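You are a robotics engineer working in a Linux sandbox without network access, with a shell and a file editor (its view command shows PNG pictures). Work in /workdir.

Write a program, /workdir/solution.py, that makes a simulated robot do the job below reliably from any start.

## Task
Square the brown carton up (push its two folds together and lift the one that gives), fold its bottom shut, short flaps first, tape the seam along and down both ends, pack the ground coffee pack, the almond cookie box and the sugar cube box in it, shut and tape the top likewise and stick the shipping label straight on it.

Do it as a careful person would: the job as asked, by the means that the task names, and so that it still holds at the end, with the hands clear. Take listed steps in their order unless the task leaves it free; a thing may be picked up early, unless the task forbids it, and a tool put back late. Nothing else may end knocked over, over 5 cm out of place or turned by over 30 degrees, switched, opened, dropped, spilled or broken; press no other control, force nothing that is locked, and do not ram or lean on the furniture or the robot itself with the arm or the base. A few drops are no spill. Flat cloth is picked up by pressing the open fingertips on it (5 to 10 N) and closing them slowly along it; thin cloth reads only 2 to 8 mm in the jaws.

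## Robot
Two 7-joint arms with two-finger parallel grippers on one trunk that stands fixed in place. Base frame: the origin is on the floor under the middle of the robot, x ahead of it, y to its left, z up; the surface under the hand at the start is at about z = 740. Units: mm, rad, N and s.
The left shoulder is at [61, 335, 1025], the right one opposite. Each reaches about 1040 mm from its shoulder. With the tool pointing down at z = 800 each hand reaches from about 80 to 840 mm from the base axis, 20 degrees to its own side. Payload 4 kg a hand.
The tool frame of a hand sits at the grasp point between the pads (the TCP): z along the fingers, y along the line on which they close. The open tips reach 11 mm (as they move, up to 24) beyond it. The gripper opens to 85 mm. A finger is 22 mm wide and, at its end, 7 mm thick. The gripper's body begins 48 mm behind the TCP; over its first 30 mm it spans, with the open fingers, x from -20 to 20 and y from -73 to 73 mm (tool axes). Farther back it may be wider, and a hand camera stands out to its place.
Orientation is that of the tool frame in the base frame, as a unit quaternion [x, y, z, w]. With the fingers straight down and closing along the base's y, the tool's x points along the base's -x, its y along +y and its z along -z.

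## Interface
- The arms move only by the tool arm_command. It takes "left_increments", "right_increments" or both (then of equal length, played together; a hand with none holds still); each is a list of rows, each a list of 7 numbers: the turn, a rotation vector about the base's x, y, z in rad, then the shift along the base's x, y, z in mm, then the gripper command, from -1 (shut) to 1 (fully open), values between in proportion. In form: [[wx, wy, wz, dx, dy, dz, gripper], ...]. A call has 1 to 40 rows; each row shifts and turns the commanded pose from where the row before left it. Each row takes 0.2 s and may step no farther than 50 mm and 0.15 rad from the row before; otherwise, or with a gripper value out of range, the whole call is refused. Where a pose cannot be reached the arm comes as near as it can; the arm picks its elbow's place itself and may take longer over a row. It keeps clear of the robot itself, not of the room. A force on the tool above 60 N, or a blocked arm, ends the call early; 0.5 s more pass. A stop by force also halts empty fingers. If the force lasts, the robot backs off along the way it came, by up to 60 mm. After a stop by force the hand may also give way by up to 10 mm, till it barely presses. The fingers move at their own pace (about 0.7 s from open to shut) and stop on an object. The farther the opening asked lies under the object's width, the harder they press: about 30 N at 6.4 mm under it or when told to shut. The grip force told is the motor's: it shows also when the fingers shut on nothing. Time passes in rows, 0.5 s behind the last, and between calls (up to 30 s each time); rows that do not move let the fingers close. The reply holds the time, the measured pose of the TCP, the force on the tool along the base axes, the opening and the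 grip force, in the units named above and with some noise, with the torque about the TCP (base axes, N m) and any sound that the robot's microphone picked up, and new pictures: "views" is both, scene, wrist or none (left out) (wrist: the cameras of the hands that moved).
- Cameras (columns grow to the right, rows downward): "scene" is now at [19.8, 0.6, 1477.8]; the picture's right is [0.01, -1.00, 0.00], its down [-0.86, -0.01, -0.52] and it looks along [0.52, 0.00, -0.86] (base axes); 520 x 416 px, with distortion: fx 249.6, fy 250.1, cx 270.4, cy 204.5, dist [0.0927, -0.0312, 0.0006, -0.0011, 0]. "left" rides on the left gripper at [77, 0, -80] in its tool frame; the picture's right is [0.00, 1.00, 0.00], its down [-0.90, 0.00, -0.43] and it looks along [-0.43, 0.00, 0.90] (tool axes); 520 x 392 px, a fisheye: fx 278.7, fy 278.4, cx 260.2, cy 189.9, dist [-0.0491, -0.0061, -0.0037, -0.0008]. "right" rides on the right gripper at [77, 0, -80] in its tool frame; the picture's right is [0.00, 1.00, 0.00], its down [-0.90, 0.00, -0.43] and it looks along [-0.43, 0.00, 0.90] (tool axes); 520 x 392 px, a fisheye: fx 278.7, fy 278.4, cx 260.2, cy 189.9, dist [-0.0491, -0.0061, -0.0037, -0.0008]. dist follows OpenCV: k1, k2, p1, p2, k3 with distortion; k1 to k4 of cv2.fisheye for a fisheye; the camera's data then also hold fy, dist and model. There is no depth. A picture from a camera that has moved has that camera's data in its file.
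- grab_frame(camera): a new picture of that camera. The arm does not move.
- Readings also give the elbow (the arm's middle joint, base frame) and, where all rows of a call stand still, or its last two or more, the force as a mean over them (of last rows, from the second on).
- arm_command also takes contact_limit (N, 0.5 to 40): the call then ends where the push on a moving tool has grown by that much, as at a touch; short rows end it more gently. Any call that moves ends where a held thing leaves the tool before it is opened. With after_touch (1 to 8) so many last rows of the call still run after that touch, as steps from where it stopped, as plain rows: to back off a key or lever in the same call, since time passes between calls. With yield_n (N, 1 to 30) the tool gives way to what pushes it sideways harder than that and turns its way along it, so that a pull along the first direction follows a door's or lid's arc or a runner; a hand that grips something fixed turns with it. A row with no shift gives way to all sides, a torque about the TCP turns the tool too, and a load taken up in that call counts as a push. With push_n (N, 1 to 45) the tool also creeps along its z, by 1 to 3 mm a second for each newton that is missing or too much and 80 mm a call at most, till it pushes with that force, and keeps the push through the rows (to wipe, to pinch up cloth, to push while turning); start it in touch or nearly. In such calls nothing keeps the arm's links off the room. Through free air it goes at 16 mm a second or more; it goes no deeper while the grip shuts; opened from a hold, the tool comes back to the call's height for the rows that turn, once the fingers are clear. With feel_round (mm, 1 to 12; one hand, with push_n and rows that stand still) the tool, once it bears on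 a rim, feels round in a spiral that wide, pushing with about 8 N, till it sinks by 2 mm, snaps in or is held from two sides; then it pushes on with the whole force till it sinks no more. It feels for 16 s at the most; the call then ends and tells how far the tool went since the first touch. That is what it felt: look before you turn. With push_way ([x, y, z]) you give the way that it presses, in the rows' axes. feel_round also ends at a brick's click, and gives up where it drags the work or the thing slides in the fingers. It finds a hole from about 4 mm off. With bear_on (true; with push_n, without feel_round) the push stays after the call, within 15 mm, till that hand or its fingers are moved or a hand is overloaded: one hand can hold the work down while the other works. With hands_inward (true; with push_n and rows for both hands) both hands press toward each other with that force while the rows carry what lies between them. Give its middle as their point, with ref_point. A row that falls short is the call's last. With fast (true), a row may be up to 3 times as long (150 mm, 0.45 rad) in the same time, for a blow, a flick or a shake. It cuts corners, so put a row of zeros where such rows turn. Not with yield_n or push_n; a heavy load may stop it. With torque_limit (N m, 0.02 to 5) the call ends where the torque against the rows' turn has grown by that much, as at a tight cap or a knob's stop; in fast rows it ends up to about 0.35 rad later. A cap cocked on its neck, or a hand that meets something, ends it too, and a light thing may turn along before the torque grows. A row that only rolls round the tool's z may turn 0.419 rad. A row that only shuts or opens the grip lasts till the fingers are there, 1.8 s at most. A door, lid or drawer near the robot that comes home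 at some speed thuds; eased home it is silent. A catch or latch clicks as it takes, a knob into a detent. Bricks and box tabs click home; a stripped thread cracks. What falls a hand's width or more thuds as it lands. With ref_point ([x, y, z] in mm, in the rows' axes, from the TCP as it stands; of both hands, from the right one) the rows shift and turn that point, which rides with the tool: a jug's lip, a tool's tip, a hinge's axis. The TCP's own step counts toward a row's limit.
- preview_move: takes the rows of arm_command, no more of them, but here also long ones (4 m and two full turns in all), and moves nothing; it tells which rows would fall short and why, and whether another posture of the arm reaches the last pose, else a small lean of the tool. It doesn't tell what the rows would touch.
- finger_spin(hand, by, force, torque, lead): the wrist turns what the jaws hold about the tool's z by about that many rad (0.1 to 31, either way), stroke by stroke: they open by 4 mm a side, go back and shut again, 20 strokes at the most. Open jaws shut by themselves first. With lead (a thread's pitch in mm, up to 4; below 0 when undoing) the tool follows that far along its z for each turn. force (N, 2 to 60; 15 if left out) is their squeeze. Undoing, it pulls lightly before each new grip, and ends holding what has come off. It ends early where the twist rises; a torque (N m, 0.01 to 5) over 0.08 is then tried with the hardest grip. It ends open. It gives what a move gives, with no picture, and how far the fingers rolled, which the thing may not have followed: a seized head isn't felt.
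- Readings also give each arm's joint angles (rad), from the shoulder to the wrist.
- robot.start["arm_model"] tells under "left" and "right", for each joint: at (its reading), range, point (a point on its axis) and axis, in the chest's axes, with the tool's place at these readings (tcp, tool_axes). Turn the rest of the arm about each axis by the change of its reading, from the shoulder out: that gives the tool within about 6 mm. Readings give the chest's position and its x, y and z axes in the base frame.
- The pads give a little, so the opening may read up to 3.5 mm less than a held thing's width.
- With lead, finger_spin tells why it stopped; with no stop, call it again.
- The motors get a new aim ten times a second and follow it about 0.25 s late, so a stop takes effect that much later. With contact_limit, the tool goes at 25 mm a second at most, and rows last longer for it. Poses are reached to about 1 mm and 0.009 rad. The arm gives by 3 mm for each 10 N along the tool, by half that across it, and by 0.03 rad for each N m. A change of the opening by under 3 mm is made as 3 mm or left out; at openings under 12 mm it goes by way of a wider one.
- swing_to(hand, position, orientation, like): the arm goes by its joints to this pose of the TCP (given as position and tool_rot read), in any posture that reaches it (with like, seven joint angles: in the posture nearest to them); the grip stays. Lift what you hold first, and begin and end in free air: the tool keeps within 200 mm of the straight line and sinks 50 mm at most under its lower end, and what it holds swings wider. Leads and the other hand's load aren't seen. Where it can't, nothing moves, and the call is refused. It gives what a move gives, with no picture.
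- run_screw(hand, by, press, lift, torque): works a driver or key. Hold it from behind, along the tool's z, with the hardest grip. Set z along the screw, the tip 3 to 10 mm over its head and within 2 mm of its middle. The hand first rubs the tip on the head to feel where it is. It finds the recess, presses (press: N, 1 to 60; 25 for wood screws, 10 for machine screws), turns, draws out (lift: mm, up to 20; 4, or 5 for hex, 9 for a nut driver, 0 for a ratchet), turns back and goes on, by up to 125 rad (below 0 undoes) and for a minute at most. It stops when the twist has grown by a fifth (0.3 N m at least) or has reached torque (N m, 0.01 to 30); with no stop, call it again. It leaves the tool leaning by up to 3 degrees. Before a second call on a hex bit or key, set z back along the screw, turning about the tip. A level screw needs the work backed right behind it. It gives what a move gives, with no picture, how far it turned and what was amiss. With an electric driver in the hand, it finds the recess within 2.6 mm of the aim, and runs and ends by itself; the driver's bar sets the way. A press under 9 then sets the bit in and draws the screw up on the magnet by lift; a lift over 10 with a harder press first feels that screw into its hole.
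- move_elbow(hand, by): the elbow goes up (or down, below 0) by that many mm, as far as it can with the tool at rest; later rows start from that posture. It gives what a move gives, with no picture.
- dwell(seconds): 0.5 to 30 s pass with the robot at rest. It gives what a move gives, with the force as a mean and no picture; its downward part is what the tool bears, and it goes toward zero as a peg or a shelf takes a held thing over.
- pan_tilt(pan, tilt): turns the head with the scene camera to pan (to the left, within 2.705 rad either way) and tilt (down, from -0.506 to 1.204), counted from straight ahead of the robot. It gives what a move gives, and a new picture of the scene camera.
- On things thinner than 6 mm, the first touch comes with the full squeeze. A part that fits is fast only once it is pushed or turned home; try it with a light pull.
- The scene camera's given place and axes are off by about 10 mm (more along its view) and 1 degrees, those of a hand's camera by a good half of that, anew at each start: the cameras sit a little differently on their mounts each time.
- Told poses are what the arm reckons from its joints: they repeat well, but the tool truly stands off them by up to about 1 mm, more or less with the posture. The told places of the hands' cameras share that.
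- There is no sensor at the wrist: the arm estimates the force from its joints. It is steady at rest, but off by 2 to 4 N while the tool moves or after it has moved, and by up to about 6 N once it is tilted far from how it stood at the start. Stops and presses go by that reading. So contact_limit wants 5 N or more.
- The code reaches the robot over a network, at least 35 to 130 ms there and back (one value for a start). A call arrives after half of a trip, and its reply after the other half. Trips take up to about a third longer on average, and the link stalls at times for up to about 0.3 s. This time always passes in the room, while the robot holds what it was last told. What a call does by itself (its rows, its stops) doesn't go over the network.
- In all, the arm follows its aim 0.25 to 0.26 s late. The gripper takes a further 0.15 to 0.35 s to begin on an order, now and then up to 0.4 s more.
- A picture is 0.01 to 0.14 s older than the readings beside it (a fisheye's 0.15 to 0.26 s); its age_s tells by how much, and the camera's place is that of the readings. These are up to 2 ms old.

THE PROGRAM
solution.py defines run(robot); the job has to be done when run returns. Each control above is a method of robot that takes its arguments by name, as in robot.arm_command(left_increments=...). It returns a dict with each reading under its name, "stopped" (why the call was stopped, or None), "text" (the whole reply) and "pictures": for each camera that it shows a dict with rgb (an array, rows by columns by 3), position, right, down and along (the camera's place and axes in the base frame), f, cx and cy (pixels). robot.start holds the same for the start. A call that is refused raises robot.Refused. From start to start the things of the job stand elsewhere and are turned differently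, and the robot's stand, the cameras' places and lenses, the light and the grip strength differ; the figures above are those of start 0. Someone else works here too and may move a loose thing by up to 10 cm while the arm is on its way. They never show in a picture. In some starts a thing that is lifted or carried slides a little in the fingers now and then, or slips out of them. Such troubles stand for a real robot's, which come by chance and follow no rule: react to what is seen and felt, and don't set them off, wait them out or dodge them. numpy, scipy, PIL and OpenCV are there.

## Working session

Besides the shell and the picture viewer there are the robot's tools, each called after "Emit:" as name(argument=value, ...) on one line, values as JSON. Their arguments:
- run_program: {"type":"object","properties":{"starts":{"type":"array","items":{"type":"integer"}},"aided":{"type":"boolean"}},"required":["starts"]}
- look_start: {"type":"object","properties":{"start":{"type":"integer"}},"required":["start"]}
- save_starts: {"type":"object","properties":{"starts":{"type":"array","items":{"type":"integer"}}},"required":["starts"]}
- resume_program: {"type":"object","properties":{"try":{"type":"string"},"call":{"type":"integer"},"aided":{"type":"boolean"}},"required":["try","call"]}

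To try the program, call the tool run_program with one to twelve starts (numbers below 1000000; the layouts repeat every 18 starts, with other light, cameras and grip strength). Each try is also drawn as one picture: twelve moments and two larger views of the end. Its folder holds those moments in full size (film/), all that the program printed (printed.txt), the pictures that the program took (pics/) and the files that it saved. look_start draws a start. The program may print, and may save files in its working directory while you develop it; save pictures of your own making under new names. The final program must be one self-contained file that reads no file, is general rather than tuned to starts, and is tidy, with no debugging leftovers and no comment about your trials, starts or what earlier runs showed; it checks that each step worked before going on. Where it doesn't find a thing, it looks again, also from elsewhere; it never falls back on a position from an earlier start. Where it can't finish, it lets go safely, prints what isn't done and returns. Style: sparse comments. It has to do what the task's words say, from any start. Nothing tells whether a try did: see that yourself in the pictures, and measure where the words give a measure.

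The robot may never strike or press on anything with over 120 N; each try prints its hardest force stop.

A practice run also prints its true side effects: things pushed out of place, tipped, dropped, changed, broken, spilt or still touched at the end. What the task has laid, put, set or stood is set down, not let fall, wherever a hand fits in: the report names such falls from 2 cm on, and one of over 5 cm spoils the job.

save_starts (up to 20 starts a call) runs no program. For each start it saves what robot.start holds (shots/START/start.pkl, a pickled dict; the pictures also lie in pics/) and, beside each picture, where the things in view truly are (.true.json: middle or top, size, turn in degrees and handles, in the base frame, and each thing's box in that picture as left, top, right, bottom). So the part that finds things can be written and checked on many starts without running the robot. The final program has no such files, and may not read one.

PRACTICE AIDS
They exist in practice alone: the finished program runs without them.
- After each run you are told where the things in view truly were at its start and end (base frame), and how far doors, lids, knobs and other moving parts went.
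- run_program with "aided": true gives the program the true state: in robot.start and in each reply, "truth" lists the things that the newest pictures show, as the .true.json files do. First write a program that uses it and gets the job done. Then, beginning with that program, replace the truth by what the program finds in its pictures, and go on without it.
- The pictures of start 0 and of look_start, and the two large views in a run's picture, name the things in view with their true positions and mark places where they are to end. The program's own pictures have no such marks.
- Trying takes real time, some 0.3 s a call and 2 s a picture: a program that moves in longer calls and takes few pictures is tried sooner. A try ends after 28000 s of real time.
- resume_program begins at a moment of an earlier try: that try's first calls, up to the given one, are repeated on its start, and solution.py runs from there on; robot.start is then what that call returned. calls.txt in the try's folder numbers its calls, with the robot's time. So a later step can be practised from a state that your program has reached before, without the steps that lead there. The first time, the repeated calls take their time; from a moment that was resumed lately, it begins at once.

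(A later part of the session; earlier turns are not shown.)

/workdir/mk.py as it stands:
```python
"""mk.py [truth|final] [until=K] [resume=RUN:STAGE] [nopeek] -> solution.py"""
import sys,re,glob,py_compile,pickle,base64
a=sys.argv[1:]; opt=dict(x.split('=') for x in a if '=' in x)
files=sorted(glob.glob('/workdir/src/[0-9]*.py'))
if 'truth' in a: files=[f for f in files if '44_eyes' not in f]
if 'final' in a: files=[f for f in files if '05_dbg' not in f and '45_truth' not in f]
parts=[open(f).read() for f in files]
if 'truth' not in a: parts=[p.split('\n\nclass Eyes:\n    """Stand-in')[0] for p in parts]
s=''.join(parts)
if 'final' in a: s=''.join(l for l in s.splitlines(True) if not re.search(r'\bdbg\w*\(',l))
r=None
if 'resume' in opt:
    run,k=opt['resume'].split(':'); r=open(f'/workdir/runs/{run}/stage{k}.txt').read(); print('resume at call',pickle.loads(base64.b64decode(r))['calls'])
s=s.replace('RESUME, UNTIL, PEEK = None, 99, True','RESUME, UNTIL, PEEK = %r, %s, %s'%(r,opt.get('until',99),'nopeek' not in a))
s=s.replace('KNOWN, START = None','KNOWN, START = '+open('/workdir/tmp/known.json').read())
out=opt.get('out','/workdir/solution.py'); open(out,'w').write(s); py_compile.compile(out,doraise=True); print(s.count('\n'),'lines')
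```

```bash
cd /workdir; cat src/70_job.py
```

```text
class Job:
    def __init__(self, robot):
        self.bot = Bot(robot)
        self.eyes = Eyes(self.bot)
        self.places, self.box, self.depth = {}, None, None
        self.droops = (0, 35)

    def others(self, *names):
        return {k: v for k, v in self.places.items() if k not in names}

    def park(self, *hands):
        spots = {h: vec(450, -60 + 440 * SIDE[h], 1060) for h in hands}
        paths = {h: [(p, FORWARD, 85)] for h, p in spots.items() if norm(p - self.bot.p[h]) > 10}
        if paths:
            self.bot.travel(paths)

    def survey(self):
        """Finds all things from the head, then has the hands' cameras look closer."""
        bot = self.bot
        self.park(*HANDS)
        self.eyes.calibrate()
        self.places = self.eyes.survey()
        left = [n for n in self.places if n != "leaflet"]
        for _ in range(4):
            poses = {}
            for h in HANDS:
                own = np.array([middle(n, self.places[n]) for n in left if (n in ("flat carton", "tape gun")) == (h == "right")])
                if len(own):
                    ahead = own[own[:, 0] > own[:, 0].max() - 270]
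                    poses[h] = vec(np.clip(ahead[:, 0].mean() + 40, 380, 690), (ahead[:, 1].min() + ahead[:, 1].max()) / 2, SAFE)
            if len(poses) == 2:
                poses["left"][1] = max(poses["left"][1], poses["right"][1] + 260)
            bot.travel({h: [reaching(h, (p, FORWARD, 85))] for h, p in poses.items()}, settle=1)
            for h in poses:
                seen = self.eyes.closer(h, {n: self.places[n] for n in left})
                self.places.update(seen)
                left = [n for n in left if n not in seen]
            if not left:
                break
        self.depth = ground(self.places)

    def refind(self, name, cams):
        """Looks at a thing once more; tells whether it still lies where it did."""
        before, now = self.places[name], self.eyes.find(name, self.places[name], cams)
        if now is None:
            self.park(*HANDS)
            now = self.eyes.search(name)
        self.places[name] = now
        return norm(now.c - before.c) < 14 and abs(wrap(now.yaw - before.yaw)) < 6

    def clear(self):
        """Sets aside those of the goods that lie where the carton has to stand or that it would put out of reach."""
        bot = self.bot
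        spot = working_place(bot.arm, self.others("flat carton", *GOODS), self.depth, RIM_UP, self.droops)
        for k, (name, size) in enumerate(GOODS.items()):
            place, room = self.places[name], Room({**self.others("flat carton", *list(GOODS)[:k + 1]), "open carton": spot})
            free = Room({"open carton": spot}).gap(place.put(footprint(size))) > 40
            if free and (grasping(bot.arm, room, place, size) or dragging(bot.arm, room, self.depth, place, size)):
                continue
            h = self.pick(name)
            goal = spare_place(bot.arm, h, Room({**self.others(name), "open carton": spot}), self.depth, size)
            dbg("   aside", name, h, goal.c, goal.yaw)
            self.put_down(h, grasp_pose(goal, size), size, 130)
            self.places[name] = goal
            self.refind(name, [h])

    def slide(self, goal):
        """Drags the flat carton under the fingertips of both hands."""
        bot, flat = self.bot, self.places["flat carton"]
        turn = wrap(-90 - (flat.yaw + goal.yaw) / 2)

        def way(h, z):
            return [press_pose(h, slide_place(self.places["flat carton"], goal, k), turn, z) for k in np.linspace(0, 1, 6)]
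        bot.travel({h: way(h, 110)[:1] + way(h, 6) for h in HANDS}, 880, settle=1)
        if not self.refind("flat carton", HANDS):
            return
        bot.both(lambda h: way(h, 25)[:1], step=30)
        bot.both(lambda h: way(h, 5.5)[:1], step=6, settle=1)
        bot.both(lambda h: way(h, 5.5), step=18, turn=0.08, settle=1)
        bot.both(lambda h: way(h, 110)[-1:], settle=1)
        self.places["flat carton"] = goal
        self.refind("flat carton", HANDS)

    def square(self):
        """Pushes the folds together, lifts the left one and bends it past upright so that the tube stays open."""
        bot = self.bot
        for _ in range(6):
            flat = self.places["flat carton"]
            goal = squaring_place(bot.arm, self.places)
            if goal is not flat:
                self.slide(goal)
                continue

            def folds(h, z=0, gap=8):
                flat = self.places["flat carton"]
                return shifted(lifter_pose(flat, 0, 200 + gap) if h == "left" else blocker_pose(flat, 0, gap + 1), Z * z)
            ways = opening_paths(flat)
            bot.travel({h: [folds(h, 85), folds(h), *ways[h][::4], ways[h][-1]] for h in HANDS}, 870, settle=1)
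            if not self.refind("flat carton", HANDS):
                continue
            bot.both(lambda h: [folds(h, 62)])
            if not bot.both(lambda h: [folds(h)], step=8, touch=12) and bot.both(lambda h: [folds(h, 0, -9)], step=4, touch=8):
                break
            bot.both(lambda h: [shifted(bot.pose(h), Z * 90)])
        else:
            raise Trouble("the flat carton can't be taken by its folds")
        flat = self.places["flat carton"]
        flat = flat.moved(flat.local((bot.p["left"] + bot.p["right"]) / 2)[0] - 70, 0)
        bot.play(opening_paths(flat), step=25, settle=1)
        dbg_peek(bot, "open")
        bot.go("right", bending_pose(flat, 105, 35), bending_pose(flat, 105, 10), step=40)
        bot.go("right", *(bending_pose(flat, a) for a in (105, 109, 114)), step=8)
        dbg_peek(bot, "taken")
        bot.play({"left": [shifted(bot.pose("left"), Z * 30 - flat.e1 * 60)], "right": [bending_pose(flat, a) for a in (120, 125, 129)]}, step=20, settle=1)
        dbg_peek(bot, "bent")
        bot.wait(12)
        bot.go("right", *(bending_pose(flat, a) for a in range(125, 99, -5)), bending_pose(flat, 94, 8), bending_pose(flat, 92, 45), step=14)
        self.box = flat.moved(170 - SHOVE, 0, 90)
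        dbg_peek(bot, "free")
        del self.places["flat carton"]

    def look_over(self, state, top):
        """Measures the carton from above with the right hand's camera; the left hand waits beside it."""
        p = self.bot.p["left"]
        aside = vec(430, max(p[1], self.box.c[1] + 270), max(p[2], 1000))
        self.bot.travel({"right": [overlook_pose(self.box, top)], "left": [(aside, FORWARD, 85)]}, 1000, settle=1)
        box = self.eyes.carton(state, self.box, "right")
        if box is None:
            raise Trouble("the carton isn't seen " + state)
        self.box = box

    def carry(self, path, down):
        """Takes the carton between both hands along path(hand, gap) and sets it down at down(hand, lift, gap)."""
        bot = self.bot
        bot.travel({h: [shifted(path(h, 45)[0], Z * 60), *path(h, -6)[::3], down(h, 0, -6), down(h, 60, 45)] for h in HANDS})
        bot.both(lambda h: path(h, 45)[:1] + path(h, 22)[:1], settle=3)
        free = dict(bot.force)
        for gap in (-6, -10, -14):
            bot.both(lambda h: path(h, gap)[:1], step=6, settle=3)
            squeeze = np.mean([(bot.force[h] - free[h]) @ self.box.e2 * SIDE[h] for h in HANDS])
            dbg("   squeeze %.1f at %d" % (squeeze, gap))
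            if squeeze > 6:
                break
        else:
            raise Trouble("the hands don't hold the carton")
        ways = {h: path(h, gap) + [down(h, 12, gap)] for h in HANDS}
        for k in range(0, len(ways["left"]), 5):
            bot.both(lambda h: ways[h][k:k + 5], step=22, turn=0.1, settle=1)
            give = norm(bot.p["left"] - bot.p["right"]) - norm(bot.aim["left"][0] - bot.aim["right"][0])
            dbg("   give %.1f" % give)
            if give < 3 and not bot.last["stopped"] and not MOCK:
                raise Slipped("the carton slipped from between the hands")
        dbg_peek(bot, "over")
        bot.both(lambda h: [down(h, -2, gap)], step=4, settle=1)
        dbg_peek(bot, "set")
        bot.both(lambda h: [shifted(bot.pose(h), down(h, 0, 8)[0] - down(h, 0, gap)[0])], step=8)
        bot.both(lambda h: [down(h, 25, 30), down(h, 130, 60)], step=35)

    def stand(self):
        """Squares the tube between the hands and stands it bottom up."""
        self.look_over("lying", 208)
        tube, spot = self.box, working_place(self.bot.arm, self.places, self.depth, RIM_DOWN, self.droops)
        self.carry(lambda h, gap: standing_path(h, tube, spot, gap), lambda h, lift, gap: clamp_pose(h, spot, 121 + lift, 180, gap, *STAND_HOLD))
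        self.box = spot
        self.look_over("open, bottom up", 241)

    def flip(self):
        self.look_over("shut, bottom up", RIM_DOWN + 4)
        box, spot = self.box, working_place(self.bot.arm, self.places, self.depth, RIM_UP, self.droops)
        self.carry(lambda h, gap: flipping_path(h, box, spot, gap), lambda h, lift, gap: clamp_pose(h, spot, 55 + lift, 0, gap, *FLIP_HOLD))
        self.box = spot

    def turn(self, spot):
        """Moves the upright carton to another place."""
        box = self.box
        self.carry(lambda h, gap: [clamp_pose(h, box.toward(spot, k), 55 + lift, 0, gap, *FLIP_HOLD) for k, lift in ((0, 0), (0, 12), (0.5, 12))],
                   lambda h, lift, gap: clamp_pose(h, spot, 55 + lift, 0, gap, *FLIP_HOLD))
        self.box = spot

    def spread(self, rim, angle):
        """Bends the long flaps outward: their creases give, and there is room for a hand."""
        bot, flaps = self.bot, spread_flaps(self.box, rim)
        bot.travel({h: [shifted(f.pose(0, 8), Z * 60 - f.out * 50), f.pose(0, 8), f.pose(angle)] for h, f in flaps.items()}, TABLE + rim + 144)
        bot.both(lambda h: [shifted(flaps[h].pose(0, 8), Z * 50), flaps[h].pose(0, 8)], step=20)
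        bot.both(lambda h: [flaps[h].pose(a) for a in np.linspace(0, angle, 6)], step=14, settle=angle // 14)
        dbg_peek(bot, "spread")
        bot.both(lambda h: [flaps[h].pose(0.7 * angle), flaps[h].pose(0.4 * angle), shifted(flaps[h].pose(0.35 * angle), Z * 80)], step=25)
        self.look_over("open" if rim == RIM_UP else "open, bottom up", rim + 70)

    def shut(self, rim, splay):
        """Folds the short flaps, then the long ones, which stand out by up to splay; the left hand stays on the seam."""
        bot, box = self.bot, self.box
        short, long = short_flaps(box, rim), long_flaps(box, rim)

        def fold(h):
            return [long[h].pose(a) for a in range(-splay, 91, 15)] + [long[h].pose(90, -3 - 5 * (h == "left"))]
        span, side = span_pose(box, rim), side_pose(box, rim)
        onto = [reaching("left", (span[0] + Z * 85 + box.e2 * 40, tool(-Z, -box.e1 - box.e2), 85)), reaching("left", shifted(span, Z * 55))]
        ways = {h: [shifted(f.pose(0, 22), Z * 50), f.pose(0, 22), f.pose(120), *long[h].approach(splay), long[h].pose(90)] for h, f in short.items()}
        ways["left"] += [*onto, span, side]
        bot.travel(ways, TABLE + rim + 120)
        bot.both(lambda h: [short[h].pose(0, 22)], step=25)
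        bot.both(lambda h: [short[h].pose(a) for a in range(0, 121, 15)], step=14, settle=12)
        dbg_peek(bot, "short")
        press = tips_at(tool(-Z, -box.e2), box.at(0, -38, rim - 24), 85)
        off = {h: [f.pose(70), shifted(f.pose(60), Z * 75)] for h, f in short.items()}
        bot.play({"left": off["left"] + long["left"].approach(splay), "right": off["right"] + [shifted(press, Z * 115), shifted(press, Z * 70)]}, step=40)
        bot.go("right", press, step=14, settle=1)
        dbg_peek(bot, "pressed")
        bot.go("left", *fold("left"), step=16, settle=1)
        dbg_peek(bot, "long 1")
        bot.go("right", shifted(press, Z * 115), *long["right"].approach(splay))
        bot.go("right", *fold("right"), step=16, settle=6)
        dbg_peek(bot, "long 2")
        off = {h: [f.pose(60), shifted(f.pose(45), Z * 40)] for h, f in long.items()}
        bot.play({"left": off["left"] + onto[:1], "right": off["right"] + [(box.at(0, -210, rim + 130), FORWARD, 60)]})
        bot.go("left", onto[1], settle=2)
        free = bot.force["left"][2]
        bot.go("left", shifted(span, Z * 20), shifted(span, -Z * 15), step=12, settle=3)
        bot.shift("left", Z * np.clip((bot.force["left"][2] - free - 24) / 2, -8, 5), settle=3)
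        dbg_peek(bot, "span %.1f" % (bot.force["left"][2] - free))
        box = self.eyes.carton("shut, bottom up" if rim == RIM_DOWN else "shut", box, "left")
        if box is None or not 10 < bot.force["left"][2] - free < 40:
            raise Trouble("the flaps don't shut")
        self.box = box

    def fetch_gun(self, then):
        bot = self.bot

        def grip(z):
            gun = self.places["tape gun"]
            return gun.at(*GUN_GRIP[:2], 29 + GUN_GRIP[2] + z), gun.R @ FORWARD, 55
        for _ in range(4):
            bot.travel({"right": [grip(110), grip(0), grip(250), *then]}, 960, settle=1)
            if not self.refind("tape gun", ["right"]):
                continue
            bot.go("right", grip(50))
            if not bot.go("right", grip(0), step=8, touch=15) and 16 < bot.jaws("right", 0, 6) < 28:
                bot.go("right", (*grip(120)[:2], 0), (*grip(270)[:2], 0), step=35, settle=2, carrying=True)
                return self.eyes.gun(Gun())
            bot.jaws("right", 55)
        raise Trouble("the tape gun can't be taken")

    def return_gun(self, gun):
        """Lowers the gun onto its place; if its nose hangs, it turns level in the fingers as it lands."""
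        bot, home = self.bot, self.places["tape gun"].moved(0.3 * gun.droop, 0)

        def grip(z):
            return home.at(*gun.p[:2], max(29 + gun.p[2], 27) + z), home.R @ FORWARD, 0
        hang = 205 * sind(max(gun.droop, 0))
        bot.travel({"right": [grip(250), grip(0)]}, carrying=True)
        bot.go("right", grip(hang + 20), carrying=True)
        bot.go("right", grip(0), step=10, settle=1)
        bot.jaws("right", 55)
        bot.shift("right", Z * 110, settle=1)
        self.refind("tape gun", ["right"])

    def tape(self, rim):
        """Rolls tape up the far wall, along the seam and down the near wall, and cuts it there."""
        bot, box, top = self.bot, self.box, rim + 4
        gun = self.fetch_gun(Gun(droop=np.mean(self.droops)).course(box, top, FAR_LEAN))

        def roll(*marks, **how):
            """Returns how far the roller is held off its last mark, along the carton's axes."""
            bot.go("right", *(gun.pose(box, *m) for m in marks), carrying=True, **how)
            dbg_roller(bot, gun, box, marks[-1])
            return box.local(gun.roller(bot.p["right"], bot.R["right"])) - (marks[-1][0], 0, marks[-1][1])

        def lay(where, *marks, **how):
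            bot.heard = ""
            give = roll(*marks, settle=2, **how)
            if "rip" not in bot.heard:
                dbg("   NO RIP", where)
            return give
        bot.travel({"right": gun.course(box, top, FAR_LEAN)}, carrying=True)
        roll((140, top + 20, FAR_LEAN), (130, top - 50, FAR_LEAN), step=30, settle=2)
        gun = self.eyes.gun(gun)
        far = 108
        for _ in range(4):
            give = roll((far, top - 50, FAR_LEAN), step=4, settle=2)[0]
            if give > 6.5:
                break
            far -= min(8.5 - give, 7)
        else:
            raise Trouble("the tape gun doesn't meet the carton")
        lay("up the far end", (far, top - 3, FAR_LEAN), step=6)
        over = top + 6
        give = lay("onto the top", (far, top, FAR_LEAN), (far - 2, top + 4, FAR_LEAN), (far - 6, over, FAR_LEAN), (80, over, FAR_LEAN), step=4)[2]
        over += np.clip(give - 4, -4, 4)
        roll((78, over, FAR_LEAN))
        dbg_peek(bot, "on top", "left")
        side = side_pose(box, rim)
        bot.play({"left": [shifted(span_pose(box, rim), Z * 12), (side[0] + box.e2 * 40 - box.e1 * 60 + Z * 60, tool(-Z - box.e2 * 0.5, -box.e1 - box.e2), 85),
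                           shifted(side, Z * 15)], "right": [bot.pose("right")]}, carrying="right")
        bot.go("left", shifted(side, -Z * 19), step=10, settle=2)
        dbg_peek(bot, "side", "left")
        gun = self.eyes.gun(gun)
        lay("along the seam", (0, over, FAR_LEAN), step=8)
        lay("along the seam", (-96, over, NEAR_LEAN), step=8)
        dbg_peek(bot, "near")
        free = roll((-105, over, NEAR_LEAN), (-113, top + 4, NEAR_LEAN), (-117, top - 1, NEAR_LEAN), (-117, top - 6, NEAR_LEAN), step=3, settle=2)[0]
        dbg_peek(bot, "round")
        near = -110
        for _ in range(4):
            give = free - roll((near, top - 6, NEAR_LEAN), step=3, settle=2)[0]
            if give > 3.5:
                break
            near += min(2 * (4.5 - give), 4)
        lay("down the near end", (near, top - 35, NEAR_LEAN), step=5)
        lay("down the near end", (near, top - 62, NEAR_LEAN), step=5)
        dbg_peek(bot, "down")
        for push, depth, lean in ((0, 61, -46), (0, 56, -42), (0, 52, -38), (2, 49, -35), (4, 46, -32)):
            roll((near + push, top - depth, lean), step=6, settle=2)
            if "snap" in bot.heard:
                break
        else:
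            dbg("   NO SNAP")
        roll((-135, top - 55, -38), step=8)
        dbg_peek(bot, "cut")
        roll((-135, top - 30, -30, -120), (-80, top + 20, -25, -170), step=30)
        self.droops = (gun.droop,)
        bot.go("left", shifted(side, Z * 30 + box.e2 * 30), shifted(side, Z * 100 + box.e2 * 80))
        self.return_gun(gun)
        dbg_inspect(self, rim)

    def drag(self, name, room):
        bot, size = self.bot, GOODS[name]
        choice = dragging(bot.arm, room, self.depth, self.places[name], size)
        if not choice:
            raise Trouble("the %s is out of reach" % name)
        h, R, d = choice
        dbg("   drag", name, h, d)

        def over(z):
            return drag_pose(R, self.places[name], size, z)
        self.park(OTHER[h])
        bot.travel({h: [over(90), over(0), shifted(over(0), d), shifted(over(150), d)]}, 990, settle=1)
        if self.refind(name, [h]):
            bot.go(h, over(15), step=30)
            if bot.go(h, over(-8), step=4, touch=5):
                bot.go(h, shifted(bot.pose(h), -Z * 3), shifted(bot.pose(h), d - Z * 3), step=8, settle=1)
                self.places[name] = Place(*(self.places[name].c + d)[:2], self.places[name].yaw)
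            bot.shift(h, Z * 110, settle=1)
            self.refind(name, [h])

    def pick(self, name, then=()):
        """Takes one of the goods with a hand that also reaches the poses in then, and tells which; one that lies badly is dragged first."""
        bot, size = self.bot, GOODS[name]

        def grasp(z):
            return grasp_pose(self.places[name], size, z)
        for _ in range(8):
            room = Room({**self.others(name), **({"open carton": self.box} if self.box else {})})
            choice = grasping(bot.arm, room, self.places[name], size, then)
            if not choice:
                self.drag(name, room)
                continue
            h, self.places[name] = choice
            self.park(OTHER[h])
            bot.travel({h: [grasp(85), grasp(0), grasp(200)]}, 990, settle=1)
            if not self.refind(name, [h]):
                continue
            bot.go(h, grasp(35))
            if not bot.go(h, grasp(0), step=8, touch=10) and abs(bot.jaws(h, size[1] - 8) + 1.5 - size[1]) < 5:
                bot.go(h, (*grasp(215)[:2], bot.grip[h]), step=35, settle=1, carrying=True)
                return h
            bot.jaws(h, size[1] + 18)
        raise Trouble("the %s can't be taken" % name)

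    def put_down(self, h, pose, size, height):
        """Brings one of the goods from that height over the pose down to it, till it touches, and lets go."""
        bot, down = self.bot, (*pose[:2], self.bot.grip[h])
        bot.travel({h: [shifted(down, Z * height), down]}, 965, carrying=True)
        bot.go(h, shifted(down, Z * 14), step=20, carrying=True)
        bot.go(h, shifted(down, -Z * 3), step=4, touch=6)
        dbg_peek(bot, "stowed", h)
        bot.jaws(h, size[1] + 12)
        bot.shift(h, Z * height, step=30, settle=1)

    def pack(self):
        for name, along, level in (("ground coffee pack", 36, FLOOR), ("almond cookie box", -36, FLOOR), ("sugar cube box", 31, FLOOR + 40)):
            size = GOODS[name]
            h = self.pick(name, [shifted(stow_pose(self.box, size, along, level), Z * (200 - level))])
            self.eyes.held(h, name)
            self.put_down(h, stow_pose(self.box, size, along, level), size, 200 - level)
            del self.places[name]
            self.eyes.carton("open", self.box, h)

    def label(self):
        """Takes the label by its free end, holds it to a long flap while the other hand sticks it, then presses it all over."""
        bot, top = self.bot, RIM_UP + 4
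        self.look_over("shut", top)
        spot = labelling_place(bot.arm, self.places, self.box)
        if spot is not self.box:
            self.turn(spot)
            self.look_over("shut", top)
        self.park("right")
        box, goal = self.box, self.box.moved(0, 38)
        for _ in range(4):
            way = label_path(self.places["label"], box)
            bot.travel({"left": way}, 960)
            bot.go("left", way[1], settle=1)
            if self.refind("label", ["left"]):
                break
        else:
            raise Trouble("the label can't be taken")
        label = self.places["label"]
        beside, on, lay = label_poses(label, goal, top)
        bot.go("left", beside, step=25)
        bot.go("left", on, step=10, settle=1)
        bot.jaws("left", 0, 5)
        bot.shift("left", Z * 20, step=7)
        bot.go("left", (*shifted(dipped(on, 125, 27), -label.e1 * 20)[:2], 0), step=30, settle=1)
        self.eyes.held("left", "label")
        bot.travel({"left": [dipped(lay, 80, 20), shifted(lay, Z * 30), lay, shifted(lay, -box.e1 * 40)]}, 930, step=35, carrying=True)
        bot.go("left", shifted(lay, Z * 30), step=25)
        finger = tips_at(tool(-Z + box.e2 * 0.6, -box.e2), goal.at(28, -5, top), 0, 11)
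        bot.travel({"right": [shifted(finger, Z * 80 - box.e2 * 50), finger]}, 960)
        bot.go("left", lay, step=8, settle=1)
        dbg_peek(bot, "label down", "right")
        bot.go("right", shifted(finger, Z * 25), step=25)
        bot.go("right", shifted(finger, -Z * 8), step=4, touch=8)
        bot.go("left", (lay[0] + Z * 3, lay[1], 16), settle=3)
        bot.shift("left", -box.e1 * 40, step=6)
        dbg_peek(bot, "label free", "right")
        bot.play({"left": [dipped(shifted(bot.pose("left"), box.e1 * 15), 60, 20)], "right": [shifted(finger, Z * 40)]})
        bot.go("left", tips_at(tool(-Z - box.e2 * 0.5, box.e1), box.at(20, 220, top + 110), 16), strict=False)
        R = tool(-Z, box.e1)
        for a in (36, 0, -36):
            dab = tips_at(R, goal.at(a, 0, top), 26)
            bot.go("right", shifted(dab, Z * 25), shifted(dab, Z * 8), step=25)
            bot.go("right", shifted(dab, -Z * 10), step=4, touch=8)
            bot.go("right", shifted(dab, Z * 25), step=15)
        bot.travel({"right": [overlook_pose(box, top - 40)]}, 900, settle=1)
        self.eyes.carton("shut", box, "right")
        self.park("right")

    def steps(self):
        return (("finding the things", lambda: (self.survey(), self.clear())), ("squaring the carton", self.square), ("standing it bottom up", self.stand),
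                ("folding the bottom", lambda: (self.spread(RIM_DOWN, 45), self.shut(RIM_DOWN, 30))), ("taping the bottom", lambda: self.tape(RIM_DOWN)),
                ("turning the carton over", self.flip), ("opening the top", lambda: self.spread(RIM_UP, 85)), ("packing", self.pack),
                ("folding the top", lambda: self.shut(RIM_UP, SPLAY)), ("taping the top", lambda: self.tape(RIM_UP)), ("labelling", self.label))


def middle(name, place):
    return place.at(70 * (name == "flat carton"), 0)


def run(robot):
    robot = dbg_robot(robot)
    job = Job(robot)
    steps = job.steps()
    for k, (name, step) in enumerate(steps):
        if dbg_stage(job, k, name): continue
        try:
            step()
        except (Trouble, robot.Refused) as trouble:
            dbg_fail(job, trouble)
            print("Stopped: %s. Not done: %s." % (trouble, ", ".join(n for n, _ in steps[k:])))
            return
    dbg_stage(job, len(steps), "end")
```

```bash
cd /workdir; cat src/40_cam.py src/45_truth.py src/50_paths.py
```

```text
class View:
    """A picture with the camera that took it."""

    def __init__(self, pic):
        self.rgb = np.asarray(pic["rgb"])
        self.eye = vec(*pic["position"])
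        self.axes = Rot.from_matrix(np.column_stack([pic["right"], pic["down"], pic["along"]])).as_matrix()
        self.f = vec(pic["f"], pic.get("fy", pic["f"]))
        self.c = vec(pic["cx"], pic["cy"])
        self.k = np.zeros(5)
        d = np.asarray(pic.get("dist", []), float)
        self.k[:len(d)] = d
        self.fisheye = pic.get("model") == "fisheye"

    def project(self, P):
        q = (np.asarray(P, float) - self.eye) @ self.axes
        x, y, z = q[..., 0], q[..., 1], q[..., 2]
        k = self.k
        if self.fisheye:
            r = np.maximum(np.hypot(x, y), 1e-9)
            t = np.arctan2(r, z)
            s = t * (1 + t**2 * (k[0] + t**2 * (k[1] + t**2 * (k[2] + t**2 * k[3])))) / r
            uv, bad = np.stack([x * s, y * s], -1), t > 1.25
        else:
            x, y = x / np.maximum(z, 1e-6), y / np.maximum(z, 1e-6)
            r = x * x + y * y
            s = 1 + r * (k[0] + r * (k[1] + r * k[4]))
            uv = np.stack([x * s + 2 * k[2] * x * y + k[3] * (r + 2 * x * x),
                           y * s + k[2] * (r + 2 * y * y) + 2 * k[3] * x * y], -1)
            bad = r > 2.6
        return np.where(bad[..., None], -1e4, uv * self.f + self.c)

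    def rays(self, uv):
        uv = np.asarray(uv, float)
        K = np.array([[self.f[0], 0, self.c[0]], [0, self.f[1], self.c[1]], [0, 0, 1]])
        pts = uv.reshape(-1, 1, 2)
        xy = cv2.fisheye.undistortPoints(pts, K, self.k[:4]) if self.fisheye else cv2.undistortPoints(pts, K, self.k)
        d = np.concatenate([xy.reshape(-1, 2), np.ones((len(pts), 1))], 1) @ self.axes.T
        return (d / np.linalg.norm(d, axis=1, keepdims=True)).reshape(uv.shape[:-1] + (3,))

    def at_height(self, uv, z):
        d = self.rays(uv)
        return self.eye + d * ((z - self.eye[2]) / d[..., 2])[..., None]

    def sample(self, P, image=None):
        uv = self.project(P).astype(np.float32)
        return cv2.remap(self.rgb if image is None else image, uv[..., 0], uv[..., 1], cv2.INTER_LINEAR)


def true_place(name, T):
    if name == "flat carton":
        t = T.get("brown carton")
        return t and Place(*t["centre"][:2], t["yaw"])
    t = T.get({"tape gun": "red tape gun", "label": "shipping label", "leaflet": "carton leaflet"}.get(name, name))
    if not t:
        return None
    if name == "leaflet":
        return Place(*t["centre"][:2], t["yaw"] + 90).moved(-96, 0)
    return Place(*t["centre"][:2], t["yaw"] + 90 * (name == "label"))


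def true_box(T, lying=False):
    f = T.get("brown carton")
    if not f:
        return None
    yaw = wrap(f["yaw"] + 90 * lying, 180)
    walls = [t for n, t in T.items() if n.endswith("wall")]
    if lying and walls:
        yaw = wrap(math.degrees(math.atan2(*walls[0]["axis"][1::-1])), 180)
    return Place(*f["centre"][:2], yaw).moved(0, -72)


class Eyes:
    """Stand-in that takes the pictures but reads the truth."""

    def __init__(self, bot):
        self.bot = bot

    def truth(self, cams, tag):
        T = {}
        for cam in cams:
            T.update(dbg_truth(self.bot.robot.grab_frame(camera=cam), tag, cam))
        return T

    def calibrate(self):
        self.truth(HANDS, "calibrate")

    def survey(self):
        T = self.truth(["scene"], "survey")
        T = {**KNOWN["K"][str(START[0] % 18)], **{t["name"]: t for t in self.bot.robot.start["truth"]}, **T}
        places = {n: true_place(n, T) for n in BULK if n != "open carton"}
        dbg("   missing", [n for n, p in places.items() if p is None])
        return {n: p for n, p in places.items() if p}

    def closer(self, h, places):
        T = self.truth([h], "closer")
        eye = self.bot.p[h] + X * 77
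        return {n: true_place(n, T) or p for n, p in places.items() if -330 < (middle(n, p) - eye)[0] < 40 and abs((middle(n, p) - eye)[1]) < 230}

    def find(self, name, guess, cams):
        if MOCK:
            return guess
        p = true_place(name, self.truth(cams, "find " + name)) or true_place(name, self.truth(["scene"], "find " + name)) or guess
        return p.moved(0, 0, 180 * round(wrap(guess.yaw - p.yaw) / 180))

    def search(self, name):
        return true_place(name, self.truth(["scene"], "search " + name))

    def carton(self, state, guess, cam):
        if MOCK:
            return guess
        T = self.truth([cam, "scene"], "carton " + state)
        dbg_line(T, state)
        box = true_box(T, state == "lying")
        if box:
            dbg("   box off by", np.round(guess.local(box.c)[:2], 1), "%.1f" % (box.yaw - guess.yaw))
        return box or guess

    def held(self, h, name):
        self.truth([h], "held " + name)

    def gun(self, guess):
        if MOCK:
            return Gun(GUN_GRIP - X * 0.4 * MOCK[0], MOCK[0])
        t = self.truth(["right"], "gun").get("red tape gun") or self.truth(["scene"], "gun").get("red tape gun")
        if not t:
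            return guess
        R, p = self.bot.R["right"], self.bot.p["right"]
        c, h = R.T @ (vec(*t["centre"]) - p), R.T @ (vec(*t["handles"][0]) - p)
        droop = math.degrees(math.atan2((c - h)[2], (c - h)[0]))
        g = -Gun(droop=droop).R @ c
        dbg("   gun droop %.1f grip" % droop, np.round(g, 1))
        return Gun(vec(g[0], -17, g[2]), droop)


STAND_HOLD, FLIP_HOLD = ((52, 0), 35, 1), ((0, 18), 45, 2)
RIM_UP, RIM_DOWN, FLOOR, SHOVE, SPLAY = 106, 172, 8, 165, 60


def press_pose(h, flat, turn, z):
    """Shut fingertips over the flat carton, the two hands side by side on a line turned against its length."""
    line = flat.moved(70, 0, turn)
    point = line.at(-90 * SIDE[h], 0, z)
    return touching(within_reach(h, point * (1, 1, 0) + Z * 860, tool(-Z, line.e2)), point, -Z, 0)


def lifter_axes(flat, angle):
    return rot(flat.e2, -np.interp(angle, (40, 85), (0, 20))) @ tool(-Z, flat.e1)


def lifter_pose(flat, angle, reach=193, back=0):
    """The left fingertips at the rim of the front wall, which stands at that angle on its hinge."""
    return tips_at(lifter_axes(flat, angle), flat.at(100 - back - reach * cosd(angle), 0, 3 + reach * sind(angle)), 50, 11)


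def blocker_pose(flat, lean, gap, back=0):
    """The right fingertips behind the right fold."""
    R = tool(-Z * cosd(lean) - flat.e1 * sind(lean), -flat.e1)
    return tips_at(R, flat.at(240 - back + gap, 0, 2 + 22 * sind(lean)), 50, 11)


def opening_paths(flat):
    """Both hands from the folds to where the front wall stands upright; the carton slides to the left meanwhile."""
    left, right = [], []
    for a in (0, 3, 6, 10, *range(15, 90, 5), 89):
        k = np.clip((a - 25) / 55, 0, 1)
        left.append(lifter_pose(flat, a, 193, SHOVE * k))
        right.append(blocker_pose(flat, 46 * k, -5 + 7 * k, SHOVE * k))
    for a, gap in ((94, 6), (99, 14), (103, 26), (105, 45)):
        left.append(lifter_pose(flat, a, 193 + (a - 89) * 0.3, SHOVE))
        right.append(blocker_pose(flat, 46, gap, SHOVE))
    right += [shifted(right[-1], flat.e1 * a + Z * z) for a, z in ((40, 30), (120, 130), (150, 225))]
    return {"left": left + left[-1:] * 3, "right": right}


def bending_pose(flat, angle, lift=0):
    """The right fingertips on the top wall of the tube, close to its left fold."""
    along = np.interp(angle, (105, 114, 122, 129), (121, 128, 128, 120)) - SHOVE - 200 * cosd(angle)
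    return tips_at(tool(-Z - flat.e1 * 1.6, -flat.e1), flat.at(along, 0, 6.5 + lift + 200 * sind(angle)), 50, -11)


def clamp_pose(h, box, z, roll, gap, hold, most, firm):
    """A hand flat on a long wall. The carton's middle is z over the table; roll is 0 upright, 90 lying, 180 bottom up.
    hold is the hands' place across the carton and towards its top, most how steeply they come down on it when it stands."""
    inward, up, slope = -SIDE[h] * box.e2, Z * cosd(roll) + box.e1 * sind(roll), most * cosd(roll)
    grip = box.at(0, 0, z) + np.cross(up, box.e2) * hold[0] + up * hold[1]
    edge = math.copysign(11, slope)
    gap *= max(firm, 1 + 3 * sind(slope)**2) if gap < 0 else 1
    return tips_at(tool(inward * cosd(slope) - up * sind(slope), up), grip + up * edge - inward * (74 + gap), 60, edge)


def standing_path(h, tube, spot, gap):
    path = [clamp_pose(h, tube, z, 90, gap, *STAND_HOLD) for z in (104, 210)]
    return path + [clamp_pose(h, tube.toward(spot, k * k), 210, 90 + 90 * k, gap, *STAND_HOLD) for k in np.linspace(0, 1, 13)[1:]]


def flipping_path(h, box, spot, gap):
    """The carton is turned over in the air before the robot, where both wrists have room."""
    air = Place(450, -130, 3)
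    path = [clamp_pose(h, box, z, 180, gap, *FLIP_HOLD) for z in (121, 215)]
    for k in np.linspace(0, 1, 25)[1:]:
        there = min(1, 3.5 * k, 3.5 * (1 - k))
        path.append(clamp_pose(h, (box if k < 0.5 else spot).toward(air, there), 215 + 30 * there, 180 - 180 * k, gap, *FLIP_HOLD))
    return path


class Flap:
    """A hand's poses on a flap that it bends by some angle from upright, away from out. The hand leans to its own side."""

    def __init__(self, h, box, hinge, out, opening, reach, leans):
        self.side, self.across, self.hinge, self.out, self.opening, self.reach, self.leans = SIDE[h], box.e2, hinge, out, opening, reach, leans

    def pose(self, angle, lift=0):
        R = tool(-Z - self.across * self.side * np.interp(angle, (-45, 15), self.leans), -self.across)
        n, along = -Z * sind(angle) - self.out * cosd(angle), Z * cosd(angle) - self.out * sind(angle)
        return touching(R, self.hinge + along * self.reach - n * (4 + lift), n, self.opening)

    def approach(self, splay):
        """The way to the outer face of a flap that stands out by up to splay."""
        pose = self.pose(-splay, 18 - splay / 6)
        return [shifted(pose, self.out * splay * 0.45 + Z * 70), shifted(pose, self.out * splay * 0.45), pose]


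def short_flaps(box, rim):
    return {h: Flap(h, box, box.at(-100 * s, -8 * s, rim - 4), -box.e1 * s, 0, 46, (0.38, 0.38)) for h, s in SIDE.items()}


def long_flaps(box, rim):
    return {h: Flap(h, box, box.at(0, 70 * s, rim), box.e2 * s, 60, 50, (0.75, 1.2)) for h, s in SIDE.items()}


def spread_flaps(box, rim):
    return {h: Flap(h, box, box.at(0, 74 * s, rim), -box.e2 * s, 30, 48, (0.4, 0.4)) for h, s in SIDE.items()}


def span_pose(box, rim):
    """The open left hand across the seam, one finger on each long flap."""
    return tips_at(tool(-Z, -box.e1), box.at(-50, 0, rim + 4), 85)


def side_pose(box, rim):
    """The left hand on the left rim of the shut carton, clear of the seam."""
    return tips_at(tool(-Z - box.e2 * 0.9, -box.e2), box.at(0, 60, rim + 11), 85)


ROLLER, ROLLER_R = vec(141, -50, 0), 12.5
GUN_GRIP, FAR_LEAN, NEAR_LEAN = vec(-43, -17, 1), -12, -51


class Gun:
    """The tape gun as the right hand holds it: the TCP's place and axes in the gun's frame."""

    def __init__(self, p=GUN_GRIP, droop=0):
        self.p, self.droop, self.R = p, droop, rot(Y, -droop) @ FORWARD

    def pose(self, box, a, z, lean, b=0):
        """The hand's pose with the roller at that place of the carton; lean 0 is nose down, below 0 nose ahead."""
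        nose, back = -Z * cosd(lean) - box.e1 * sind(lean), box.e1 * cosd(lean) - Z * sind(lean)
        A = np.column_stack([nose, back, np.cross(nose, back)])
        return box.at(a, b, z) + A @ (self.p - ROLLER), A @ self.R, 0

    def roller(self, p, R):
        return p + R @ self.R.T @ (ROLLER - self.p)

    def course(self, box, top, lean):
        """The outline of the whole run, from beside the far wall to the cut."""
        marks = ((135, top + 70, -25, -100), (140, top + 20, -25), (140, top - 50, lean), (112, top - 50, lean), (112, top + 8, lean),
                 (0, top + 8, lean), (-110, top + 8, -51), (-110, top - 64, -51), (-110, top - 52, -38), (-135, top - 55, -38), (-135, top - 30, -30, -120))
        return [self.pose(box, *m) for m in marks]


def label_poses(label, goal, top):
    """The left hand, its fingers dipping a little, beside the label's free end, on it, and holding it just over the goal."""
    d = rot(Z, -72) @ X
    R, corner = tool(d, np.cross(Z, d)), -39 * X - 12 * d
    on = tips_at(label.R @ R @ rot(X, 8), label.put(corner + Z * 75), 30)
    return shifted(on, label.R @ d * -44), on, tips_at(goal.R @ R @ rot(X, 15), goal.put(corner + Z * (top + 10)), 0)


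def dipped(pose, lift, angle):
    """A level hand's pose, lifted and with its fingers turned down."""
    return pose[0] + Z * lift, pose[1] @ rot(X, angle), pose[2]


def label_path(label, box):
    beside, on, lay = label_poses(label, box.moved(0, 38), RIM_UP + 4)
    return [dipped(beside, 145, 27), dipped(beside, 50, 6), beside, on, dipped(on, 125, 27), dipped(lay, 80, 20), lay, shifted(lay, -box.e1 * 40)]


def overlook_pose(box, top):
    """The right hand with its camera straight over the carton."""
    R = tool(-Z + box.e1 * 0.2, box.e1)
    return box.at(25, 0, top + 235) - R @ (77, 0, -80), R, 85


def grasp_pose(place, size, lift=0):
    """A hand on one of the goods, leaning so that its camera and its back stand out equally far."""
    R = tool(-Z + place.e1 * 0.17, place.e1)
    return (*tips_at(R, place.at(3, 0, size[2] - 22 + lift), size[1])[:2], size[1] + 18)


def drag_pose(R, place, size, lift):
    return touching(R, place.at(0, 0, size[2] + lift), -Z, 0)


def stow_pose(box, size, along, level):
    """A hand with one of the goods in the carton, leaning away from the nearer end."""
    place = box.moved(along, 0, -90)
    p, R, opening = grasp_pose(place, size)
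    lean, middle = rot(box.e2, -along / 3), place.at(0, 0, size[2] / 2)
    return middle + lean @ (p - middle) + Z * (level + size[1] / 2 * sind(abs(along) / 3)), lean @ R, opening
```

```bash
cd /workdir; cat src/60_plan.py; cat lib.py; cat mockall.sh
```

```text
def first_easy(arms, ranked, paths, enough=0.2, tries=14):
    """The first of the ranked (cost, place) whose paths the arms manage well, else the best of them."""
    top, choice = -9.0, None
    for cost, place in ranked[:tries]:
        ease = 9.0
        for h, path in paths(place):
            ease = min(ease, arms[h].best(path)[0])
            if ease <= top:
                break
        dbg("   try %.0f %.0f %.0f cost %.0f ease %.2f" % (*place.c[:2], place.yaw, cost, ease))
        if ease > top:
            top, choice = ease, place
        if ease > enough:
            break
    if choice is None:
        raise Trouble("there is no room to work in")
    return choice


def spaced(ranked):
    """The ranked places without those that lie close to a better one."""
    out = []
    for cost, place in sorted(ranked, key=lambda r: r[0]):
        if all(norm(place.c - p.c) + 4 * abs(place.yaw - p.yaw) > 28 for _, p in out):
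            out.append((cost, place))
        if len(out) == 60:
            break
    return out


def squaring_place(arms, places):
    """Where the flat carton has to lie so that both hands fit at its folds."""
    flat = places["flat carton"]
    room, depth = Room({k: v for k, v in places.items() if k != "flat carton"}), ground(places)
    zero = Place(0, 0, 0)
    poses = [lifter_pose(zero, 0, 207), blocker_pose(zero, 0, 7), *opening_paths(zero)["right"][6:20:3]]
    hands = zero.local(np.vstack([hand_points(p) for p in poses]))
    hands = hands[hands[:, 2] < 90]
    rim, walls = np.vstack([outline(-100, 241, -121, 121, 5), filled(-60, 200, -80, 80, 5, 45)]), block(-60, 200, -45, 45, 0, 0)
    centre = flat.at(70, 0)
    options = [flat] + [Place(centre[0] + dx, centre[1] + dy, yaw).moved(-70, 0)
                        for dx in range(-240, 181, 20) for dy in range(-90, 91, 10) for yaw in range(-120, -59, 6)]
    ranked = []
    for group in (options[i:i + 200] for i in range(0, len(options), 200)):
        fingers, edges = (room.gap(np.array([o.put(points) for o in group])) for points in (hands, rim))
        inside = depth(np.array([o.put(walls) for o in group])).min(-1)
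        for o, f, e, d in zip(group, fingers, edges, inside):
            x, y, _ = o.at(70, 0)
            cost = 4 * max(0, 14 - f) + 20 * max(0, 4 - f) + 3 * max(0, -d) + 0.05 * abs(o.yaw + 88)**1.7 + 0.3 * max(0, 380 - x)
            cost += 0.8 * max(0, norm((o.at(140 - SHOVE, 0) - (61, 335, TABLE))) - 700)
            if o is not flat:
                cost += 15 + 5 * max(0, 10 - e) + 0.08 * norm(o.at(70, 0) - centre) + 0.1 * abs(o.yaw - flat.yaw)
            ranked.append((cost, o))
    least = min(4, room.gap(flat.put(rim))) - 6
    ranked = spaced((cost + 6 * max(0, least - room.gap(np.vstack([slide_place(flat, o, k).put(rim) for k in np.linspace(0, 1, 9)]))), o)
                    for cost, o in sorted(ranked, key=lambda r: r[0])[:250])

    def paths(o):
        tube = o.moved(170 - SHOVE, 0, 90)
        yield "left", opening_paths(o)["left"][::8]
        yield "right", opening_paths(o)["right"][::8] + [bending_pose(o, 100, 30), bending_pose(o, 129)]
        for h in HANDS:
            yield h, [clamp_pose(h, tube, z, 90, gap, *STAND_HOLD) for z, gap in ((200, 45), (104, 45), (104, -6), (210, -6))]
    return first_easy(arms, ranked, paths)


def slide_place(flat, goal, k):
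    return flat.moved(70, 0).toward(goal.moved(70, 0), k).moved(-70, 0)


def working_place(arms, places, depth, rim, droops):
    """Where the carton has to stand: clear of the things, its seam in the direction that suits the arm with the gun."""
    room, zero = Room(places), Place(0, 0, 0)
    poses = [clamp_pose(h, zero, z, roll, gap, *hold) for h in HANDS for gap in (0, 30)
             for z, roll, hold in ((121, 180, STAND_HOLD), (121, 180, FLIP_HOLD), (55, 0, FLIP_HOLD))]
    hands = zero.local(np.vstack([hand_points(p) for p in poses]))
    hands = hands[hands[:, 2] < 110]
    gun = np.vstack([drum(112, 0, 32, rim - 60, rim - 30, 8), drum(150, 0, 32, rim - 60, rim - 30, 8), drum(200, 0, 30, rim + 20, rim + 90, 8)])
    body = filled(-104, 104, -74, 74, 5)
    ranked = []
    for x, y in itertools.product(range(400, 611, 10), range(-330, -89, 10)):
        yaw = math.degrees(math.atan2(y + 345, x - 60)) - (x - 480) * 0.065 + np.interp(np.mean(droops), (0, 17, 35), (-5, 0, 4))
        o = Place(x, y, yaw)
        near = min(room.gap(o.put(hands)), room.gap(o.put(gun)))
        cost = 2 * max(0, 45 - room.gap(o.put(body))) + 3 * max(0, 15 - near) + 20 * max(0, 3 - min(near, room.gap(o.put(body)) - 8))
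        cost += 0.3 * max(0, 110 - room.gap(o.put(body))) * (rim == RIM_UP)
        cost += 4 * max(0, 85 - depth(o.c)) + 0.15 * math.hypot(x - 470, y + 210) + 0.5 * max(0, math.hypot(x - 61, y - 335) - 715)
        ranked.append((cost, o))

    def paths(o):
        for droop in droops:
            yield "right", Gun(GUN_GRIP - X * droop * 0.4, droop).course(o, rim + 4, FAR_LEAN)
        yield "left", [*long_flaps(o, rim)["left"].approach(SPLAY if rim == RIM_UP else 30), span_pose(o, rim)]
    return first_easy(arms, spaced(ranked), paths, 0.15)


def labelling_place(arms, places, box):
    """Where the carton has to stand so that the left hand can hold the label level over it."""
    room = Room(places)
    ranked = [(0, box)]
    for dx, dy, yaw in itertools.product((0, 25, 50, 75), (0, -25, -50, -75), (5, 15, 25)):
        o = Place(box.c[0] + dx, box.c[1] + dy, yaw)
        hands = np.vstack([hand_points(clamp_pose(h, o, 55, 0, gap, *FLIP_HOLD)) for h in HANDS for gap in (0, 30)])
        if room.gap(hands) > 8 and room.gap(o.put(filled(-104, 104, -74, 74, 5))) > 20:
            ranked.append((math.hypot(o.c[0] - 480, o.c[1] + 210) + abs(yaw - 15), o))
    return first_easy(arms, spaced(ranked), lambda o: [("left", label_path(places["label"], o))], 0.12)


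def grasping(arms, room, place, size, then=()):
    """The hand, and the thing's place turned to suit it, for taking one of the goods and lifting it; None if it lies badly."""
    if room.gap(place.put(np.vstack([footprint(size, z) for z in (72, 110, 150, 175)]))) < 8:
        return None
    options = []
    for h, turned in itertools.product(HANDS, (place, place.moved(0, 0, 180))):
        path = [grasp_pose(turned, size, z) for z in (200, 130, 65, 0)]
        away = [norm(wrist(h, pose)) for pose in (path[0], *then)]
        if away[0] < 728 and room.gap(np.vstack([hand_points(p) for p in path])) > 6:
            options.append((5 * max(max(away), 690) + abs(roll_of(h, path[0][1]) + 50 * SIDE[h]) + 100 * (h == "right"), h, turned, path))
    return next(((h, turned) for _, h, turned, path in sorted(options, key=lambda o: o[0]) if arms[h].best(path)[0] > 0.08), None)


def dragging(arms, room, depth, place, size):
    """The hand, its axes and the shift with which one of the goods can be dragged to where it can be taken, or None."""
    body = footprint(size)
    least = min(8, room.gap(place.put(body)) - 1)
    for length, heading in itertools.product((30, 55, 80, 110, 150), (180, 150, 210, 120, 240, 90, 270, 60, 300, 30, 330, 0)):
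        d = vec(cosd(heading), sind(heading), 0) * length
        goal = Place(*(place.c + d)[:2], place.yaw)
        if depth(goal.c) < min(depth(place.c), 10) or min(room.gap(place.put(body) + d * k) for k in (0.25, 0.5, 0.75, 1)) < least:
            continue
        if not grasping(arms, room, goal, size) or not grasping(arms, room, Place(*(goal.c - unit(d) * 12)[:2], place.yaw), size):
            continue
        options = []
        for h, roll, lean in itertools.product(HANDS, (0, -45, 45, -90, 90), (0 * X, X, -X, Y, -Y)):
            R = within_reach(h, place.at(0, 0, 130), tool(-Z + lean * 0.45, rolled(h, roll)[:, 0]))
            path = [drag_pose(R, p, size, z) for p, z in ((place, 150), (place, 70), (place, 0), (goal, 0), (goal, 70), (goal, 150))]
            gap = min(room.gap(np.vstack([hand_points(p) for p in path])), 20)
            if gap > 5:
                options.append((norm(place.c - SHOULDER[h]) / 10 + 15 * norm(lean) + abs(roll) / 10 - 2 * gap, h, R, path))
        for _, h, R, path in sorted(options, key=lambda o: o[0])[:6]:
            if arms[h].best(path)[0] > 0.08:
                return h, R, d
    return None


def spare_place(arms, h, room, depth, size):
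    """A free place on the table where that hand can set one of the goods down, well away from the carton."""
    ranked = []
    for x, y, yaw in itertools.product(range(340, 661, 20), range(-40, 301, 20), (0, 35 * -SIDE[h], 70 * -SIDE[h])):
        o = Place(x, y, yaw)
        if depth(o.c) > -110 and depth(o.c - Y * 150) > 0:
            ranked.append((3 * max(0, 45 - room.gap(o.put(footprint(size)))) + max(0, -depth(o.c)) + 0.4 * max(0, 100 - y) + 0.1 * abs(x - 480), o))
    for _, o in spaced(ranked):
        path = [grasp_pose(o, size, z) for z in (200, 130, 65, 0)]
        if room.gap(np.vstack([hand_points(p) for p in path])) > 10 and arms[h].best(path)[0] > 0.08 and grasping(arms, room, o, size):
            return o
    raise Trouble("there is no room to set the goods aside")
import glob,pickle,os,sys,json
os.chdir('/workdir/tmp')
src=''.join(open(f).read() for f in sorted(glob.glob('/workdir/src/[0-9]*.py')) if '45_truth' not in f)
exec(src)
exec(open('/workdir/src/45_truth.py').read().split('\n\nclass Eyes:')[0])
os.chdir('/workdir')
def start(s): return pickle.load(open(f'/workdir/shots/{s}/start.pkl','rb'))
#!/bin/bash
cd /workdir; python3 mk.py truth out=tmp/sol_mock.py >/dev/null || exit
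(python3 mock.py ${1:-35} 0 2 4 6 8 10 12 14 16 > tmp/k1 2>&1 & python3 mock.py ${2:-0} 1 3 5 7 9 11 13 15 17 > tmp/k2 2>&1; wait); cat tmp/k1 tmp/k2 | sed -e 's/left/L/g;s/right/R/g' -e 's/ calls=[0-9]* cpu=[0-9]*//' | grep -v '^ *$' | cut -c1-200
```

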